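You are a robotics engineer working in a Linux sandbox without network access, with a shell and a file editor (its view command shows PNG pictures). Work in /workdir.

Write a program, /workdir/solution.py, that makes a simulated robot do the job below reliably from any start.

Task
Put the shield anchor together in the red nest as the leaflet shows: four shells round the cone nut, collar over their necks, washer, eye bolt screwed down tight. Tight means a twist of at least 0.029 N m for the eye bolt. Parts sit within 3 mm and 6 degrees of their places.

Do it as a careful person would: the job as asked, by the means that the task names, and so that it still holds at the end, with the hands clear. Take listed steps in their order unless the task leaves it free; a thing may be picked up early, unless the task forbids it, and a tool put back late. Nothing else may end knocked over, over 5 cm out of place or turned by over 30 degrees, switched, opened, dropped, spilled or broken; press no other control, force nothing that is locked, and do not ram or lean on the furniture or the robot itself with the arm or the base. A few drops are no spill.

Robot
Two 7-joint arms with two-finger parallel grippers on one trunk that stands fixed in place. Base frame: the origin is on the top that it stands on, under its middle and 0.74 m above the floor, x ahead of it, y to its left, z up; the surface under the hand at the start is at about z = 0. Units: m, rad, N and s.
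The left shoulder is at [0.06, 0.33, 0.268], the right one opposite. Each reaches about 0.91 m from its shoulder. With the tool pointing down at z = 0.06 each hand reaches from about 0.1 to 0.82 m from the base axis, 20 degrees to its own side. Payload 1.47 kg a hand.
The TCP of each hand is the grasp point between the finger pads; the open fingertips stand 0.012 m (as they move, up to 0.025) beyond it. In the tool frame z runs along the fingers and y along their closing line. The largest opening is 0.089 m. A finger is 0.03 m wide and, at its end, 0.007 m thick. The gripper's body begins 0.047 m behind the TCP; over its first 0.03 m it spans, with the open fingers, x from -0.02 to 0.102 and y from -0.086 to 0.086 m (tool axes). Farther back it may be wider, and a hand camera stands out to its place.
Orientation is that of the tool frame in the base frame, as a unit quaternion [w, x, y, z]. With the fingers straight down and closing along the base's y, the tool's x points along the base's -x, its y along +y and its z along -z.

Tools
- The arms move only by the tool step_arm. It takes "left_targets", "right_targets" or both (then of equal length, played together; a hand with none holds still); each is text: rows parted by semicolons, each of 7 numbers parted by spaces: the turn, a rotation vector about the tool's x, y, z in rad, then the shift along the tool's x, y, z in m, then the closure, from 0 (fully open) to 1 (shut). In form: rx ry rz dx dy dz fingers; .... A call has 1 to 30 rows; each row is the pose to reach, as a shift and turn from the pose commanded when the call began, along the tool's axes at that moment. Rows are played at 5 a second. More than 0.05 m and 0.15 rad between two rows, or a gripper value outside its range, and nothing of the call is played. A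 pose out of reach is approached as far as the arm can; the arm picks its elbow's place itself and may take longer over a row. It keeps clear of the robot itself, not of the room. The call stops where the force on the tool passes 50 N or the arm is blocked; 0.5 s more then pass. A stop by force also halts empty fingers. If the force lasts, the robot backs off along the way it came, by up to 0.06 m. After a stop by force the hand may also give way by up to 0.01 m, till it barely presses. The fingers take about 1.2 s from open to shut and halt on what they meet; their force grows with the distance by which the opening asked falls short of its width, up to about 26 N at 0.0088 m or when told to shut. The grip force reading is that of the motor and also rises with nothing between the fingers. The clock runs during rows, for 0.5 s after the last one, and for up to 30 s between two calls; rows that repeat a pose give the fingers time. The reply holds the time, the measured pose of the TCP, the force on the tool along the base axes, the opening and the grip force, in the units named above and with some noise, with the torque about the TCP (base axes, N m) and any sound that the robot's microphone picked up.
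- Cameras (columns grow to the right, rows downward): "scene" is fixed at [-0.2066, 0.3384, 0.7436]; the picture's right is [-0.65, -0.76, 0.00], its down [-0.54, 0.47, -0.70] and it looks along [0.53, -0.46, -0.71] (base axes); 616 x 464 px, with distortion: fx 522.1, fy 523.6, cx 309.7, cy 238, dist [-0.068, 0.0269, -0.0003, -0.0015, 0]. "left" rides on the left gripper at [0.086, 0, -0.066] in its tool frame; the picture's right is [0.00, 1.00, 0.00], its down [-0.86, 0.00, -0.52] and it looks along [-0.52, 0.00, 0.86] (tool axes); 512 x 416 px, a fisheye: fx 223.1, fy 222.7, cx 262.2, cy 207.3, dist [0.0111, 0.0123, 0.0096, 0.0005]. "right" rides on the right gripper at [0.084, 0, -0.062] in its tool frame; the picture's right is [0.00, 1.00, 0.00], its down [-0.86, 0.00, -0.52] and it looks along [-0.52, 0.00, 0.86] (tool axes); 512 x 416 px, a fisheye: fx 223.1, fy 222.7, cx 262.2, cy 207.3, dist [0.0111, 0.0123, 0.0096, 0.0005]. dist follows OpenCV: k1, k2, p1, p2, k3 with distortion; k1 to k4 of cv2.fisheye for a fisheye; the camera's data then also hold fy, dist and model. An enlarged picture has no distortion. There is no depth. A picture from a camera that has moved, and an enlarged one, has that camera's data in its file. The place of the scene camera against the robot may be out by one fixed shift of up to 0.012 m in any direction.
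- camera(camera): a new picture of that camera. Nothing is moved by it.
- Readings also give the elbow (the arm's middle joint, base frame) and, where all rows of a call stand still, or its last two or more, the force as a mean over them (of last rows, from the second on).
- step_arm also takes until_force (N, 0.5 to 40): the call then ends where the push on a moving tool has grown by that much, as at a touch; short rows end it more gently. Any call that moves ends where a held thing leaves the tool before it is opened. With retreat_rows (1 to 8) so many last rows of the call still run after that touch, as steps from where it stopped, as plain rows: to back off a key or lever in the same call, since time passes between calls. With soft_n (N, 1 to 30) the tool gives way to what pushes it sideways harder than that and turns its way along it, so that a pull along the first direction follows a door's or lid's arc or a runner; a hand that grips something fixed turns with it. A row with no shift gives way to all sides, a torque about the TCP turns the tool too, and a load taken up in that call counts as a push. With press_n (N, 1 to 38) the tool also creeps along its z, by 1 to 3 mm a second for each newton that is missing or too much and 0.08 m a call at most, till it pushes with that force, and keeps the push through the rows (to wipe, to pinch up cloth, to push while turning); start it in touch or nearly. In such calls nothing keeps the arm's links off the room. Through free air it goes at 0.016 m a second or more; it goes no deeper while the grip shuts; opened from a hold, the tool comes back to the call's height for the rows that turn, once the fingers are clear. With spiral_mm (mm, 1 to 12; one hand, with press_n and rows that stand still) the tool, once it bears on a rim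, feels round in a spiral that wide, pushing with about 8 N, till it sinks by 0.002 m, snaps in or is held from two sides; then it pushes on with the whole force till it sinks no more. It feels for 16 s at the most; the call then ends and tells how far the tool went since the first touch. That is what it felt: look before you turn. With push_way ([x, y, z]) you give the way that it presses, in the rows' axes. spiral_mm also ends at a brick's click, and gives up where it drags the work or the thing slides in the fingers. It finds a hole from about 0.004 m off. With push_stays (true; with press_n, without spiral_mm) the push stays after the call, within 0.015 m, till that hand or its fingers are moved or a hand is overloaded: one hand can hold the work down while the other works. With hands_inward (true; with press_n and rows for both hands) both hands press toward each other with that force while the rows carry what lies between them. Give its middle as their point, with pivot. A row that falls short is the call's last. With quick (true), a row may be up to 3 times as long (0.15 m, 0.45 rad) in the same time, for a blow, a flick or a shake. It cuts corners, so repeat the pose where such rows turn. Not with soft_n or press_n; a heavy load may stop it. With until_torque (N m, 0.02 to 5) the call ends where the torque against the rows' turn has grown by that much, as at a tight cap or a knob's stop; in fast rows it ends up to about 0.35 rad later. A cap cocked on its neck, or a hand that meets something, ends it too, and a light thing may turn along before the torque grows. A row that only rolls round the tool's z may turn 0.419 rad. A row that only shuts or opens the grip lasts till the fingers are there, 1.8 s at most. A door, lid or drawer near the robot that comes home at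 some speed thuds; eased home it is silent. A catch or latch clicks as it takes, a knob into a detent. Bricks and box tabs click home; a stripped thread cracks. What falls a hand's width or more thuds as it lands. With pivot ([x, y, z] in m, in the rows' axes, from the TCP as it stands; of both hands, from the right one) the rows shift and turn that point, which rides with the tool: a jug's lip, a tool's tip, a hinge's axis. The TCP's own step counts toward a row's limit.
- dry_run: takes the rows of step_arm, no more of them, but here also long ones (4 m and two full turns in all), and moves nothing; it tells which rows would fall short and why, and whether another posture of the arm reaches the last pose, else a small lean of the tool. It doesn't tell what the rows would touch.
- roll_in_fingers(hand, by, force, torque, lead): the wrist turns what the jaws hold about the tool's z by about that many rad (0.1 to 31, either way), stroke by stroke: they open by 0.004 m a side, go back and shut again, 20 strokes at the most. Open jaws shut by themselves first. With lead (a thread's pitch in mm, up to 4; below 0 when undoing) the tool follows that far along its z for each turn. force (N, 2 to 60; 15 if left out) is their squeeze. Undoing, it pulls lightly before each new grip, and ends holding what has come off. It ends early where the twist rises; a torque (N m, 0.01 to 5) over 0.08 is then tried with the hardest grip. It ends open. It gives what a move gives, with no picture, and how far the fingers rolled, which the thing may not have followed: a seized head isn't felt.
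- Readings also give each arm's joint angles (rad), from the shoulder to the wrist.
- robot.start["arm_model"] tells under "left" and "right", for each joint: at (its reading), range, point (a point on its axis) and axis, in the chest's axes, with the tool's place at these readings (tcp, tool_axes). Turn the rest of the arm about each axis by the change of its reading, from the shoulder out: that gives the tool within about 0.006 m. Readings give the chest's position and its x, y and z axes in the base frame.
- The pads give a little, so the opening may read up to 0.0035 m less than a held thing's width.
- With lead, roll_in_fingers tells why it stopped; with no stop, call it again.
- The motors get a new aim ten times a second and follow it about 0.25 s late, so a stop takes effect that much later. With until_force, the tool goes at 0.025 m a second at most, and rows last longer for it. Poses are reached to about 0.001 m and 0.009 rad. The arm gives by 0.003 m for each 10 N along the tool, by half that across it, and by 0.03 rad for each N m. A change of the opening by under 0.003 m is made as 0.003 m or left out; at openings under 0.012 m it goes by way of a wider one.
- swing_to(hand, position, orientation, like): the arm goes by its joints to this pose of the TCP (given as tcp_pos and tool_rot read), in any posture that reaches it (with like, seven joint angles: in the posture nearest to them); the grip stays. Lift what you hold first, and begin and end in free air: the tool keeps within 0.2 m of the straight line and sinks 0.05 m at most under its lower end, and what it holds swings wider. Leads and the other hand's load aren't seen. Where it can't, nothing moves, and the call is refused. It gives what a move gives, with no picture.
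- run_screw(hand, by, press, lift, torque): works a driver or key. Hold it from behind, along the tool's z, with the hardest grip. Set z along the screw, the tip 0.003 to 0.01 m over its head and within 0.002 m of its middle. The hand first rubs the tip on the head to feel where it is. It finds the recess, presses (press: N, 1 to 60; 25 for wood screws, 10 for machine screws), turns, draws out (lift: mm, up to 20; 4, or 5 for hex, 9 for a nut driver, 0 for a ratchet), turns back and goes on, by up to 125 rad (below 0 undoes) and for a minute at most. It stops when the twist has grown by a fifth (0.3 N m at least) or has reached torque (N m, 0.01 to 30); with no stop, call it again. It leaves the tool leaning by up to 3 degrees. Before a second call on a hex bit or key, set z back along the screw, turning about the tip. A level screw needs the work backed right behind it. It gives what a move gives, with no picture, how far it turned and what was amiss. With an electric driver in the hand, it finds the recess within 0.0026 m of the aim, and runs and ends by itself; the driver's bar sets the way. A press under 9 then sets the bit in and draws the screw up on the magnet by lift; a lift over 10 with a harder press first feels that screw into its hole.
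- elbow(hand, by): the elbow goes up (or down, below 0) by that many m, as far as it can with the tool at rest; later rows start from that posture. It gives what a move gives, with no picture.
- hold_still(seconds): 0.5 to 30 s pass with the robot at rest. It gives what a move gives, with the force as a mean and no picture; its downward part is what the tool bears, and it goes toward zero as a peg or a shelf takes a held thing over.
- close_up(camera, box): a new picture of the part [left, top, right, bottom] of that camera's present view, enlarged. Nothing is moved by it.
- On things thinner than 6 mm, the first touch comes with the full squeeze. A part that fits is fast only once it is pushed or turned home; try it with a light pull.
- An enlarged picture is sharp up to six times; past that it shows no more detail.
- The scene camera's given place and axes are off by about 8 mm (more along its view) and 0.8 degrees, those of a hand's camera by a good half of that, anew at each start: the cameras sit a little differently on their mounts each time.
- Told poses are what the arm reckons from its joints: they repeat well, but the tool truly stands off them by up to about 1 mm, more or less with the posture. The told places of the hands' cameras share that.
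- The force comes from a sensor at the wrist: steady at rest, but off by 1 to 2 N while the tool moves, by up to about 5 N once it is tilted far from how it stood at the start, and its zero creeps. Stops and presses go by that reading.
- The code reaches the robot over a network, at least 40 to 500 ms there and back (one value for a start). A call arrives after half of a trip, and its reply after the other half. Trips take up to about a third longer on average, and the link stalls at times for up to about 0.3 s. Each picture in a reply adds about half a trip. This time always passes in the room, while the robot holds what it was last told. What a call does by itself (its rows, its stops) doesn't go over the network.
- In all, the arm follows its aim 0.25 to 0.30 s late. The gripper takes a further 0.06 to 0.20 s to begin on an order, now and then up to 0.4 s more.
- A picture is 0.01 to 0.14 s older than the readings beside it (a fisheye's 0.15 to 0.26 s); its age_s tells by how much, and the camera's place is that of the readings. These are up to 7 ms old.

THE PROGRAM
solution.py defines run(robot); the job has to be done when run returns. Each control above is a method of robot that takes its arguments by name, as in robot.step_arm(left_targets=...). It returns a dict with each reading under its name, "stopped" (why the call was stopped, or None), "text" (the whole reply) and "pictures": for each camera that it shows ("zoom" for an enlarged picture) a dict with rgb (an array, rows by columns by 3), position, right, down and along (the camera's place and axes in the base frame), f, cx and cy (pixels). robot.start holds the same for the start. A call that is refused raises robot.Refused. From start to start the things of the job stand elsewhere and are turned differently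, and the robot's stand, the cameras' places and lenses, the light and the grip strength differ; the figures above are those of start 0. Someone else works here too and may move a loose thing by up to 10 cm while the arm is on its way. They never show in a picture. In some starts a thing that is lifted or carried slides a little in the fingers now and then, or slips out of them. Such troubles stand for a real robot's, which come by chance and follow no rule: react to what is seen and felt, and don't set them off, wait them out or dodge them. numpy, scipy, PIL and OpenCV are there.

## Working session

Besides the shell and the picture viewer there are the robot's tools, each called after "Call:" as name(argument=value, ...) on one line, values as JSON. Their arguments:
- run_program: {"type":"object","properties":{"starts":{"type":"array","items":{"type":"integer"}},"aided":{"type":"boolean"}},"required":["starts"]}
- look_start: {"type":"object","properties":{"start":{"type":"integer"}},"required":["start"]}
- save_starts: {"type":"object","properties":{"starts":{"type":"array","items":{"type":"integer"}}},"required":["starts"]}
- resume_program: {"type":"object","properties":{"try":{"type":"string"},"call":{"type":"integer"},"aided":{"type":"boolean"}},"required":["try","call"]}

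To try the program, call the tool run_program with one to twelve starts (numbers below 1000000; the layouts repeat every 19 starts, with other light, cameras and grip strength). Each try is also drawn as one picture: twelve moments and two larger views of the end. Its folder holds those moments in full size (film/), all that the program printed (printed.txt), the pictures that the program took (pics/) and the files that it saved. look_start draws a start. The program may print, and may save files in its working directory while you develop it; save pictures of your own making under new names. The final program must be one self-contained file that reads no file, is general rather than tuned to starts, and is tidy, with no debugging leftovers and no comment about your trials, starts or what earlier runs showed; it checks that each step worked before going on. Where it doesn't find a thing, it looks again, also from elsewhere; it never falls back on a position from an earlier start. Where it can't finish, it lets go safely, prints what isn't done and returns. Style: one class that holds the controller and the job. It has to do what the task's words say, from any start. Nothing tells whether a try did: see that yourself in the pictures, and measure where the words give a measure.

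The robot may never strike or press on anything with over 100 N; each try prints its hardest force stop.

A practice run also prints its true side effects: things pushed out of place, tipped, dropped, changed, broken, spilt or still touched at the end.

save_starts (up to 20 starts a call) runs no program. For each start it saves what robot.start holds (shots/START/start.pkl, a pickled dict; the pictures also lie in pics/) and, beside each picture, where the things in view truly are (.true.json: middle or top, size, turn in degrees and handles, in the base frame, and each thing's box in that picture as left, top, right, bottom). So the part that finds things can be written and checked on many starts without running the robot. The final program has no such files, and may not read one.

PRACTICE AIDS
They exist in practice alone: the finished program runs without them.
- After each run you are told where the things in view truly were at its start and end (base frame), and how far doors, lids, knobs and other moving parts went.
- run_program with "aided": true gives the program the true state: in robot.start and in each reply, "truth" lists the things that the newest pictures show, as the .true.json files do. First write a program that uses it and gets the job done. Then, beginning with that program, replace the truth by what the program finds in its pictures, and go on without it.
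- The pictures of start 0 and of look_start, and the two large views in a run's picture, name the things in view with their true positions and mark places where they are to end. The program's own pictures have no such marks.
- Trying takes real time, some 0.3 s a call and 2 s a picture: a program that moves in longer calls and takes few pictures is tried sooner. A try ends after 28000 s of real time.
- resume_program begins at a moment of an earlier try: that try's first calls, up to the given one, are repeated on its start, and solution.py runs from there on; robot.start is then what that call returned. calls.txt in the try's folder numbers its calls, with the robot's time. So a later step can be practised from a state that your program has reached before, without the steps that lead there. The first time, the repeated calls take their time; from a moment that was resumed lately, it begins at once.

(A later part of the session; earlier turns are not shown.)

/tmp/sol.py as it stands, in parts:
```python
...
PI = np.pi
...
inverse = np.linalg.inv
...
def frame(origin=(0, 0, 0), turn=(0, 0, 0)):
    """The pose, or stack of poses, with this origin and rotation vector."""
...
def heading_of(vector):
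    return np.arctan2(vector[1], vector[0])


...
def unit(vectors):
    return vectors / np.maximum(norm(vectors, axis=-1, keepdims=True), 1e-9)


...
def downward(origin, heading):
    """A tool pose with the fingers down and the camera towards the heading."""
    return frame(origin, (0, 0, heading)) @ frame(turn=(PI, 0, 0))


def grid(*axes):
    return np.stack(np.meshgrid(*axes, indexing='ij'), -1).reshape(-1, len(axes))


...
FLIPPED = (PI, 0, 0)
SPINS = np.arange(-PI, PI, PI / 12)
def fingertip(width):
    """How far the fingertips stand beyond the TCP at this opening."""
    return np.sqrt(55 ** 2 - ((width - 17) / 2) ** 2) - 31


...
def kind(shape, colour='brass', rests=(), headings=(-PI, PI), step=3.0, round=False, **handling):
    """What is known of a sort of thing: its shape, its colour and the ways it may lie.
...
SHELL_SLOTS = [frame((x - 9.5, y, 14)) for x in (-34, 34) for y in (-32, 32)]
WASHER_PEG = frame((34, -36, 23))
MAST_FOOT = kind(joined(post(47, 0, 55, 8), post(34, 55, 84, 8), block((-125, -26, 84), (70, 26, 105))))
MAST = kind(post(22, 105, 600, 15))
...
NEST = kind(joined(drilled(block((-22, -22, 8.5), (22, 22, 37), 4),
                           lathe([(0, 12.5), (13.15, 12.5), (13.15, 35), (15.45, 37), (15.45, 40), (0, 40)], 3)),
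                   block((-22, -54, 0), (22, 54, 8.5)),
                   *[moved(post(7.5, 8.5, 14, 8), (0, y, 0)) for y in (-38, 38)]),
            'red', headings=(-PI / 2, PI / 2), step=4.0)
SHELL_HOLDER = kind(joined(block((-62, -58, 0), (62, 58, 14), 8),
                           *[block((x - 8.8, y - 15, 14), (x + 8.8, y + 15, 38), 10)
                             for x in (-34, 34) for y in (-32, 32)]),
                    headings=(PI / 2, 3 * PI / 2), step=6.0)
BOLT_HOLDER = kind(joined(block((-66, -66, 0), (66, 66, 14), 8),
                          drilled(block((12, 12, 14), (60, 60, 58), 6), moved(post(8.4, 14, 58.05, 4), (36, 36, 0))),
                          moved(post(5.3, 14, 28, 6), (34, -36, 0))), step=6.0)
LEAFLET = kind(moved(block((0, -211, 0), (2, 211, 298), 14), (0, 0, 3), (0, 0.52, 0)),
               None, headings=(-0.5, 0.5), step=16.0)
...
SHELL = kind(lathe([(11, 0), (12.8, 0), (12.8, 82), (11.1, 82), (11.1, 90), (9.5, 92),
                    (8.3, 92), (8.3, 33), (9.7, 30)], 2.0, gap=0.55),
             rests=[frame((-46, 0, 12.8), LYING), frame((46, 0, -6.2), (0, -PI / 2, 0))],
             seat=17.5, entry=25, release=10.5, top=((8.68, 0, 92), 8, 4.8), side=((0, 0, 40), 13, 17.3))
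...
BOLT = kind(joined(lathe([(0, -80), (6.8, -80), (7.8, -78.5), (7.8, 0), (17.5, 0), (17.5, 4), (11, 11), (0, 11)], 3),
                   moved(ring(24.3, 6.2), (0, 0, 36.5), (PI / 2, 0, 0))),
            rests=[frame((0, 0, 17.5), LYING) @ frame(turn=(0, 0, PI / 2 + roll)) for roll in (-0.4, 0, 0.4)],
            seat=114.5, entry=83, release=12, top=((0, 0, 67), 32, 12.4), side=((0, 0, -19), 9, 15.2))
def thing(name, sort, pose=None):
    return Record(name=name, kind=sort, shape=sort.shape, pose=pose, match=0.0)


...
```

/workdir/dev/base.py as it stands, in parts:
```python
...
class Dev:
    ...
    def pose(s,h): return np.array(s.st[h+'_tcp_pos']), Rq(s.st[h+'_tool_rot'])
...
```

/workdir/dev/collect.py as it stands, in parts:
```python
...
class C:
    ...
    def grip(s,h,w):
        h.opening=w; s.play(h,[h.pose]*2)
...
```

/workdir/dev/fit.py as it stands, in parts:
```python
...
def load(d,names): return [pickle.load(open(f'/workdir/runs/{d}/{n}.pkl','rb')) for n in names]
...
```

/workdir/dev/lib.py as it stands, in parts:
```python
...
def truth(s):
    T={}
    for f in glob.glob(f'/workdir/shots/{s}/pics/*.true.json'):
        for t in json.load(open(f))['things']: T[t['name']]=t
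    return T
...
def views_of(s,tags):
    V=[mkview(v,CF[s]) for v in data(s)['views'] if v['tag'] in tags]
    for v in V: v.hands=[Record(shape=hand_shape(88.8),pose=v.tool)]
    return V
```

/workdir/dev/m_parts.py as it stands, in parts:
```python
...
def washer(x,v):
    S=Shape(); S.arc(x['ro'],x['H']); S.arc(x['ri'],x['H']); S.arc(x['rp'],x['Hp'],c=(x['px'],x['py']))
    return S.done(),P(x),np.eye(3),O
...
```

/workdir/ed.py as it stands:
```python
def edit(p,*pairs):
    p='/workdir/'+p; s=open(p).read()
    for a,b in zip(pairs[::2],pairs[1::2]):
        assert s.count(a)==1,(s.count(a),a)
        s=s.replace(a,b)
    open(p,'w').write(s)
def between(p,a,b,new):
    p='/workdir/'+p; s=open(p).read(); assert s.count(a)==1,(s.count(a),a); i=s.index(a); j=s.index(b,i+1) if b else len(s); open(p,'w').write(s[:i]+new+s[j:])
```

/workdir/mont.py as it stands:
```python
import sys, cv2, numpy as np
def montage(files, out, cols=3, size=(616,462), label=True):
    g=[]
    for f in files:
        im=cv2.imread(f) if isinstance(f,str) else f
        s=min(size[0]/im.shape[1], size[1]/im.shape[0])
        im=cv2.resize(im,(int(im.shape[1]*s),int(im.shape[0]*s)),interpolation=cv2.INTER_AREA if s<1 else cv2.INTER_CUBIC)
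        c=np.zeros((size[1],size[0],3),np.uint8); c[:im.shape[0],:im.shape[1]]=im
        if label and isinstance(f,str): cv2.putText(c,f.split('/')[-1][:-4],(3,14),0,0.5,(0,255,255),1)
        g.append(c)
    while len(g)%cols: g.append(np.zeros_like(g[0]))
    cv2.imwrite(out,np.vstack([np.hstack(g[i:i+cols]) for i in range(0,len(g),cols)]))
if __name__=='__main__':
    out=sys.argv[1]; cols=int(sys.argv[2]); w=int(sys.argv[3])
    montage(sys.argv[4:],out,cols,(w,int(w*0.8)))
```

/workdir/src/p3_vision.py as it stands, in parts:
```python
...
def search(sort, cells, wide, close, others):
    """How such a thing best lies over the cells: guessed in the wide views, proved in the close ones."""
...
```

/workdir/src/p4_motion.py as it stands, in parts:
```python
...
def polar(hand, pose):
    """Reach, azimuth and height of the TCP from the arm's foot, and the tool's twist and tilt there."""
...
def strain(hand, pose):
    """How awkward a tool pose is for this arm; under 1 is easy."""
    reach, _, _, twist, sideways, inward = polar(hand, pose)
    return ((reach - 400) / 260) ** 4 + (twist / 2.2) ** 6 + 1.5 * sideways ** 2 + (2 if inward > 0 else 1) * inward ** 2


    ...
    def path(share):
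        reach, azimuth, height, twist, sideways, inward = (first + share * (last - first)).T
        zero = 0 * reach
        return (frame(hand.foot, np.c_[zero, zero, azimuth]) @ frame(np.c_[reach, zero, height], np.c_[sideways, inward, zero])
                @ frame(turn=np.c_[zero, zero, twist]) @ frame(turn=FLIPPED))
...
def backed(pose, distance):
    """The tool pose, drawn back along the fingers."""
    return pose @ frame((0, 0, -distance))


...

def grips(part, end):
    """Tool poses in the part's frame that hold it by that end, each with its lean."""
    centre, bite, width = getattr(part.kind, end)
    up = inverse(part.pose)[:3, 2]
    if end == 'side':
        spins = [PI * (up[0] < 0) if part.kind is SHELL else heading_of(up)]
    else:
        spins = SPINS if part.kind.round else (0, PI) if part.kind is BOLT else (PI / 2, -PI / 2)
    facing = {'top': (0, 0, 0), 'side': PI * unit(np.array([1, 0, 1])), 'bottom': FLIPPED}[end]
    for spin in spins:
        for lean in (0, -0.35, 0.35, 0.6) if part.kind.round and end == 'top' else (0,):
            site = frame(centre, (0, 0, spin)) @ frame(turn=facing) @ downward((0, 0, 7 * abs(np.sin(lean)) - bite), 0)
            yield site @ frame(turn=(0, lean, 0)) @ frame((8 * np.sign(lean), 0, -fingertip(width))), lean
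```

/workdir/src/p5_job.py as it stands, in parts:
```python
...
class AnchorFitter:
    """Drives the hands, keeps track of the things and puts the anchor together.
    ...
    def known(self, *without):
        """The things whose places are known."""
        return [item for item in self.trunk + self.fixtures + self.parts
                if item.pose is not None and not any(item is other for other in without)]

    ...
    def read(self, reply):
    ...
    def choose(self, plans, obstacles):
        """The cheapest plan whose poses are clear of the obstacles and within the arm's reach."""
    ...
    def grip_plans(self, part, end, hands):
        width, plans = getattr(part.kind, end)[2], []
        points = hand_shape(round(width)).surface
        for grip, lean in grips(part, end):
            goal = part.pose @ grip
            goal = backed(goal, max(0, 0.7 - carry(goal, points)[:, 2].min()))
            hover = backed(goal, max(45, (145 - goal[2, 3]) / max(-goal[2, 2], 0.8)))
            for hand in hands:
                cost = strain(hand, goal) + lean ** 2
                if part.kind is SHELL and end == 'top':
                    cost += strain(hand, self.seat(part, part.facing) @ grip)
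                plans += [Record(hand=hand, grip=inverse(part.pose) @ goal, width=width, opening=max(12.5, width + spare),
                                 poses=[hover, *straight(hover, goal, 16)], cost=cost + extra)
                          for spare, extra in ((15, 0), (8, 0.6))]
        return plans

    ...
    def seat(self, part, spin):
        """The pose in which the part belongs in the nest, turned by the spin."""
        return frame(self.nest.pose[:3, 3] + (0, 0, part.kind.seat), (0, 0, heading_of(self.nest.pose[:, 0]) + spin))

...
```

View /workdir/v/a.png

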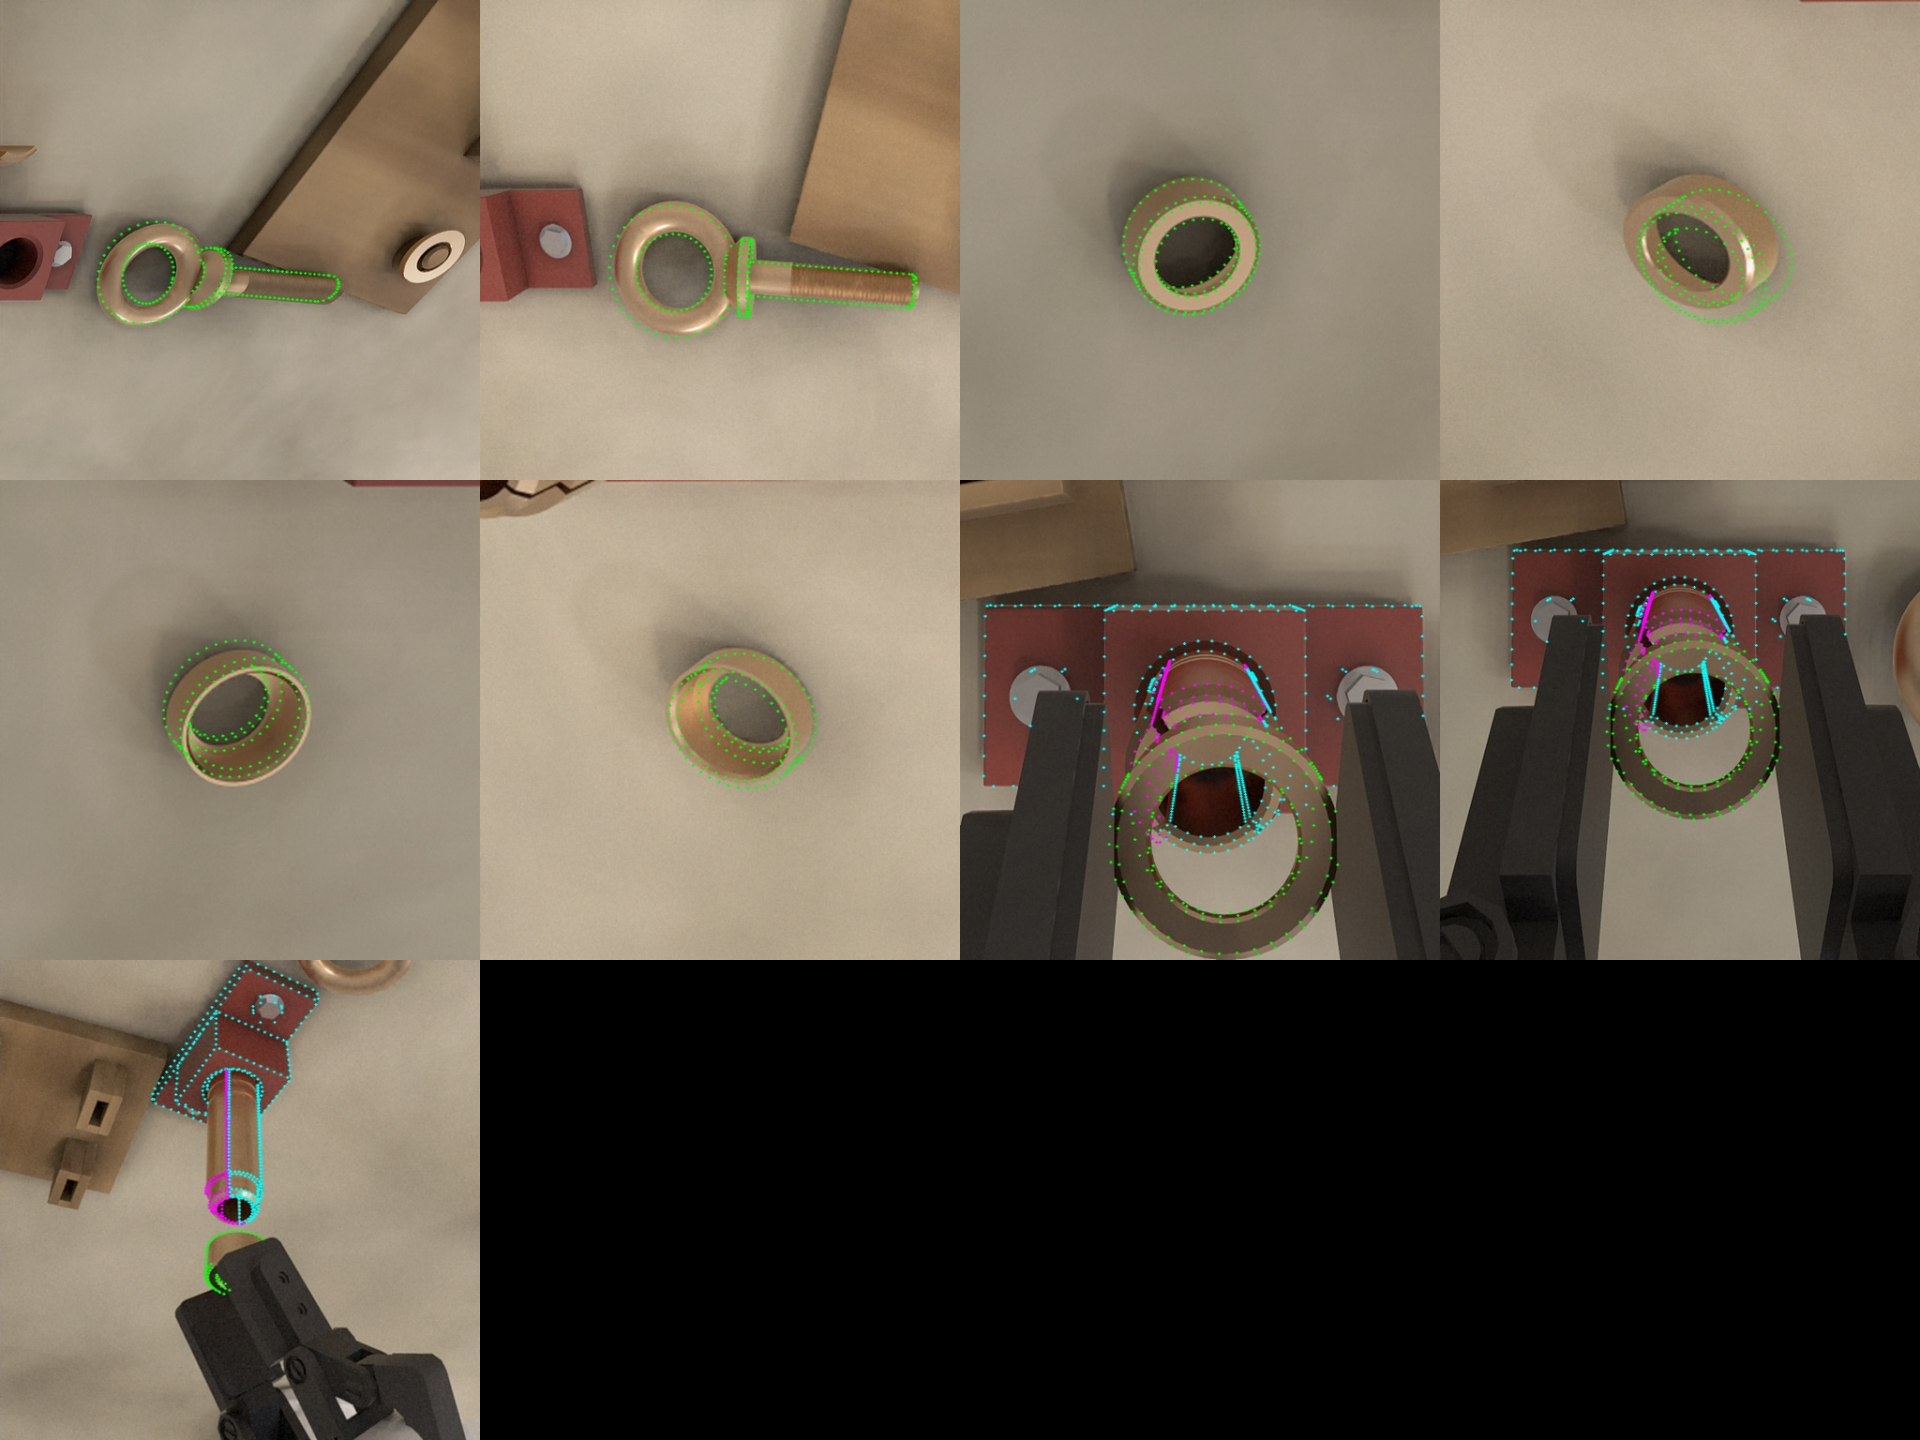

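```bash
cd /workdir; python - <<'E'
from ed import *
between('src/p4_motion.py','def grips(',None,'''def grips(part, end):
    """Tool poses in the part's frame that hold it by that end, each with what speaks against it."""
    centre, bite, width = getattr(part.kind, end)
    up = inverse(part.pose)[:3, 2]
    if end != 'side':
        spins = SPINS if part.kind.round else (0, PI) if part.kind is BOLT else (PI / 2, -PI / 2)
        ways = grid(spins, (0, -0.35, 0.35, 0.6) if part.kind.round and end == 'top' else [0], [0], [0])
    elif part.kind is SHELL:
        ways = grid([PI * (up[0] < 0)], [0], (0, 15), [0])
    else:
        ways = grid(heading_of(up) + np.linspace(-0.5, 0.5, 5), *[(0, 0.3), (0, 12), (0, 4)] if part.kind is BOLT else [[0]] * 3)
    facing = {'top': (0, 0, 0), 'side': PI * unit(np.array([1, 0, 1])), 'bottom': FLIPPED}[end]
    for spin, lean, lower, shallower in ways:
        site = frame(np.subtract(centre, (0, 0, lower)), (0, 0, spin)) @ frame(turn=facing)
        tip = downward((0, 0, 7 * abs(np.sin(lean)) + shallower - bite), 0) @ frame(turn=(0, lean, 0))
        yield site @ tip @ frame((8 * np.sign(lean), 0, -fingertip(width))), lean ** 2 + lower / 15 + shallower / 8


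''')
edit('src/p4_motion.py',"    reach, _, _, twist, sideways, inward = polar(hand, pose)\n","    reach = polar(hand, backed(pose, 200))[0]\n    twist, sideways, inward = polar(hand, pose)[3:]\n")
edit('src/p5_job.py',"for grip, lean in grips(part, end):","for grip, doubt in grips(part, end):","strain(hand, goal) + lean ** 2","strain(hand, goal) + doubt")
E
cat > dev/t_plan.py <<'E'
from lib import *
for f in sorted(glob.glob('/workdir/src/p[45]*.py')): exec(compile(open(f).read(),f,'exec'))
import os
def layout(s):
    f='/workdir/data/lay%d.pkl'%s
    if not os.path.exists(f):
        V=views_of(s,('start','back','park','mid')); W=[thing('t',MAST_FOOT,frame()),thing('t',MAST,frame())]; P=[]
        for k in (LEAFLET,NEST,BOLT_HOLDER,SHELL_HOLDER):
            t=search(k,grid(np.arange(280 if k is LEAFLET else 50,620,k.step),np.arange(-420,460,k.step)),V[:6],V,W); W.append(t); P.append(t.pose)
        pickle.dump(P,open(f,'wb'))
    return pickle.load(open(f,'rb'))
for s in map(int,sys.argv[1:]):
    R=Record(start=pickle.load(open('/workdir/shots/%d/start.pkl'%s,'rb'))); A=AnchorFitter(R); A.reaches=lambda p:True; T=truth(s)
    for t,p in zip(A.fixtures,layout(s)): t.pose=p
    for h in A.hands: h.pose=downward((280,410*h.side,310),h.side*PI/2)
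    for t,p in zip(A.shells,SHELL_SLOTS): t.pose=A.shell_holder.pose@p
    A.washer.pose=A.bolt_holder.pose@WASHER_PEG
    for t,n in ((A.bolt,'eye bolt'),(A.nut,'cone nut'),(A.collar,'shield collar')):
        q=T[n]; t.pose=frame(np.array(q['centre'])*1000,(0,0,np.radians(q['yaw']-90)))@frame(turn=(0,np.radians(q['tilt']),0))@frame(turn=(0,0,PI/2))@frame(-t.kind.middle)
    o=[]
    for t in A.parts:
        try:
            p=A.choose(A.grip_plans(t,'top' if t.pose[2,2]>.7 else 'side',A.hands),A.known(t)); q=polar(p.hand,p.poses[-1])
            if p.cost>1.6 or t is A.bolt: o.append('%s %s c%.1f g%.1f o%.0f r%.0f tw%.0f t(%.0f %.0f) st%.0f'%(t.name[-4:],p.hand.name[0],p.cost,p.gap,p.opening,q[0],*np.degrees(q[3:]),p.grip[2,3]))
        except RuntimeError: o.append(t.name+' NONE')
        t.pose=A.seat(t,getattr(t,'facing',0))
    print(s,' | '.join(o),flush=True)
E
cd dev; export OMP_NUM_THREADS=1; (python t_plan.py 0 1 2 3 4 5 6 7 8 9 > /tmp/a.txt 2>&1 &  python t_plan.py 10 11 12 13 14 15 16 17 18 > /tmp/b.txt 2>&1; wait); cat /tmp/a.txt /tmp/b.txt
```

```text
0 bolt l c0.7 g24.6 o30 r473 tw-99 t(2 14) st-19
1 ll 1 l c1.9 g30.0 o20 r208 tw133 t(0 -0) st108 | ll 3 l c2.0 g22.8 o20 r165 tw-30 t(0 -0) st108 | bolt l c0.3 g28.2 o30 r513 tw-49 t(-0 0) st-19
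2 bolt l c2.8 g8.4 o30 r648 tw-108 t(4 14) st-19
3 bolt r c0.6 g27.7 o30 r398 tw-109 t(-0 0) st-19
4 bolt r c0.7 g15.0 o30 r195 tw54 t(8 12) st-19
5 bolt r c1.6 g4.5 o30 r291 tw48 t(-21 -19) st-19
6 ll 1 l c1.9 g30.0 o20 r198 tw-47 t(0 -0) st108 | ll 3 l c2.9 g14.6 o20 r156 tw-29 t(0 -0) st108 | bolt l c0.2 g30.0 o30 r467 tw26 t(-0 -0) st-19
7 bolt l c0.2 g29.8 o30 r315 tw12 t(-0 -0) st-19
8 bolt l c0.9 g12.3 o30 r420 tw-84 t(-18 13) st-18
9 bolt l c1.2 g6.3 o30 r470 tw-24 t(26 -12) st-19
10 bolt l c1.2 g6.7 o30 r392 tw-17 t(-27 8) st-19
11 bolt r c0.3 g30.0 o30 r539 tw3 t(-0 -0) st-19
12 ll 1 r c1.8 g30.0 o20 r572 tw-134 t(0 0) st108 | ll 3 l c1.7 g30.0 o20 r187 tw-9 t(-0 -0) st108 | bolt l c0.8 g9.4 o30 r394 tw30 t(18 -3) st-18
13 ll 1 l c2.6 g30.0 o20 r211 tw143 t(0 -0) st108 | bolt r c0.5 g15.8 o30 r286 tw-67 t(-6 13) st-19
14 bolt l c0.5 g20.9 o30 r226 tw-49 t(-0 0) st-19
15 bolt l c1.0 g9.1 o30 r390 tw20 t(29 3) st-19
16 bolt l c0.7 g24.6 o30 r444 tw-108 t(-0 0) st-19
17 bolt r c0.6 g11.8 o30 r358 tw-27 t(13 -6) st-19
18 bolt l c0.5 g30.0 o30 r488 tw-98 t(-0 0) st-19
```

```bash
cd /workdir && ls && wc -l src/* && cat src/p4_motion.py
```

```text
__pycache__
build.sh
data
dev
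ed.py
mont.py
pics
runs
shots
solution.py
src
st.py
start0
v
  180 src/p1_geometry.py
  111 src/p2_models.py
  278 src/p3_vision.py
   85 src/p4_motion.py
  485 src/p5_job.py
 1139 total
# ------------------------------------------------------------------------------ motion

def polar(hand, pose):
    """Reach, azimuth and height of the TCP from the arm's foot, and the tool's twist and tilt there."""
    offset = pose[:2, 3] - hand.foot[:2]
    local = frame(turn=(0, 0, -heading_of(offset))) @ pose
    axis = np.cross((0, 0, -1), local[:3, 2])
    tilt = unit(axis) * np.arctan2(norm(axis), -local[2, 2])
    twist = heading_of((frame(turn=-tilt) @ local)[:, 0])
    return np.array([norm(offset), heading_of(offset), pose[2, 3], twist, *tilt[:2]])


def strain(hand, pose):
    """How awkward a tool pose is for this arm; under 1 is easy."""
    reach = polar(hand, backed(pose, 200))[0]
    twist, sideways, inward = polar(hand, pose)[3:]
    return ((reach - 400) / 260) ** 4 + (twist / 2.2) ** 6 + 1.5 * sideways ** 2 + (2 if inward > 0 else 1) * inward ** 2


def in_rows(path, step):
    """Poses along a path, a function of the share of the way, close enough to be rows of a call."""
    poses = path(np.linspace(0, 1, 21)[:, None])
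    moves = inverse(poses[:-1]) @ poses[1:]
    count = int(20 * max(norm(moves[:, :3, 3], axis=1).max() / step, norm(turn_of(moves), axis=1).max() / 0.13)) + 1
    return list(path(np.arange(1, count + 1)[:, None] / count))


def straight(start, goal, step=40):
    move = inverse(start) @ goal
    return in_rows(lambda share: start @ frame(share * move[:3, 3], share * turn_of(move)), step)


def sweep(hand, start, goal):
    """A way round the arm's foot, on which the wrist does not pass its end stop."""
    first, last = polar(hand, start), polar(hand, goal)
    first[3] = hand.twist + wrap(first[3] - hand.twist)

    def path(share):
        reach, azimuth, height, twist, sideways, inward = (first + share * (last - first)).T
        zero = 0 * reach
        return (frame(hand.foot, np.c_[zero, zero, azimuth]) @ frame(np.c_[reach, zero, height], np.c_[sideways, inward, zero])
                @ frame(turn=np.c_[zero, zero, twist]) @ frame(turn=FLIPPED))
    return in_rows(path, 42)


def backed(pose, distance):
    """The tool pose, drawn back along the fingers."""
    return pose @ frame((0, 0, -distance))


def apart(first, second):
    """How far two poses lie apart, with a turn counted by what it moves 100 mm from the origin."""
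    move = inverse(first) @ second
    return norm(move[:3, 3]) + 100 * norm(turn_of(move))


def surface(things):
    return np.vstack([carry(item.pose, item.shape.surface) for item in things])


def clearance(bodies, poses, obstacles):
    """The least gap, up to 30 mm, between the obstacles and the bodies carried through the poses."""
    poses = np.array(poses)
    return min(distance_to(obstacles, carry(poses, surface(bodies)), 30).min(),
               distance_to(bodies, carry(inverse(poses), surface(obstacles)), 30).min())


def grips(part, end):
    """Tool poses in the part's frame that hold it by that end, each with what speaks against it."""
    centre, bite, width = getattr(part.kind, end)
    up = inverse(part.pose)[:3, 2]
    if end != 'side':
        spins = SPINS if part.kind.round else (0, PI) if part.kind is BOLT else (PI / 2, -PI / 2)
        ways = grid(spins, (0, -0.35, 0.35, 0.6) if part.kind.round and end == 'top' else [0], [0], [0])
    elif part.kind is SHELL:
        ways = grid([PI * (up[0] < 0)], [0], (0, 15), [0])
    else:
        ways = grid(heading_of(up) + np.linspace(-0.5, 0.5, 5), *[(0, 0.3), (0, 12), (0, 4)] if part.kind is BOLT else [[0]] * 3)
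    facing = {'top': (0, 0, 0), 'side': PI * unit(np.array([1, 0, 1])), 'bottom': FLIPPED}[end]
    for spin, lean, lower, shallower in ways:
        site = frame(np.subtract(centre, (0, 0, lower)), (0, 0, spin)) @ frame(turn=facing)
        tip = downward((0, 0, 7 * abs(np.sin(lean)) + shallower - bite), 0) @ frame(turn=(0, lean, 0))
        yield site @ tip @ frame((8 * np.sign(lean), 0, -fingertip(width))), lean ** 2 + lower / 15 + shallower / 8
```

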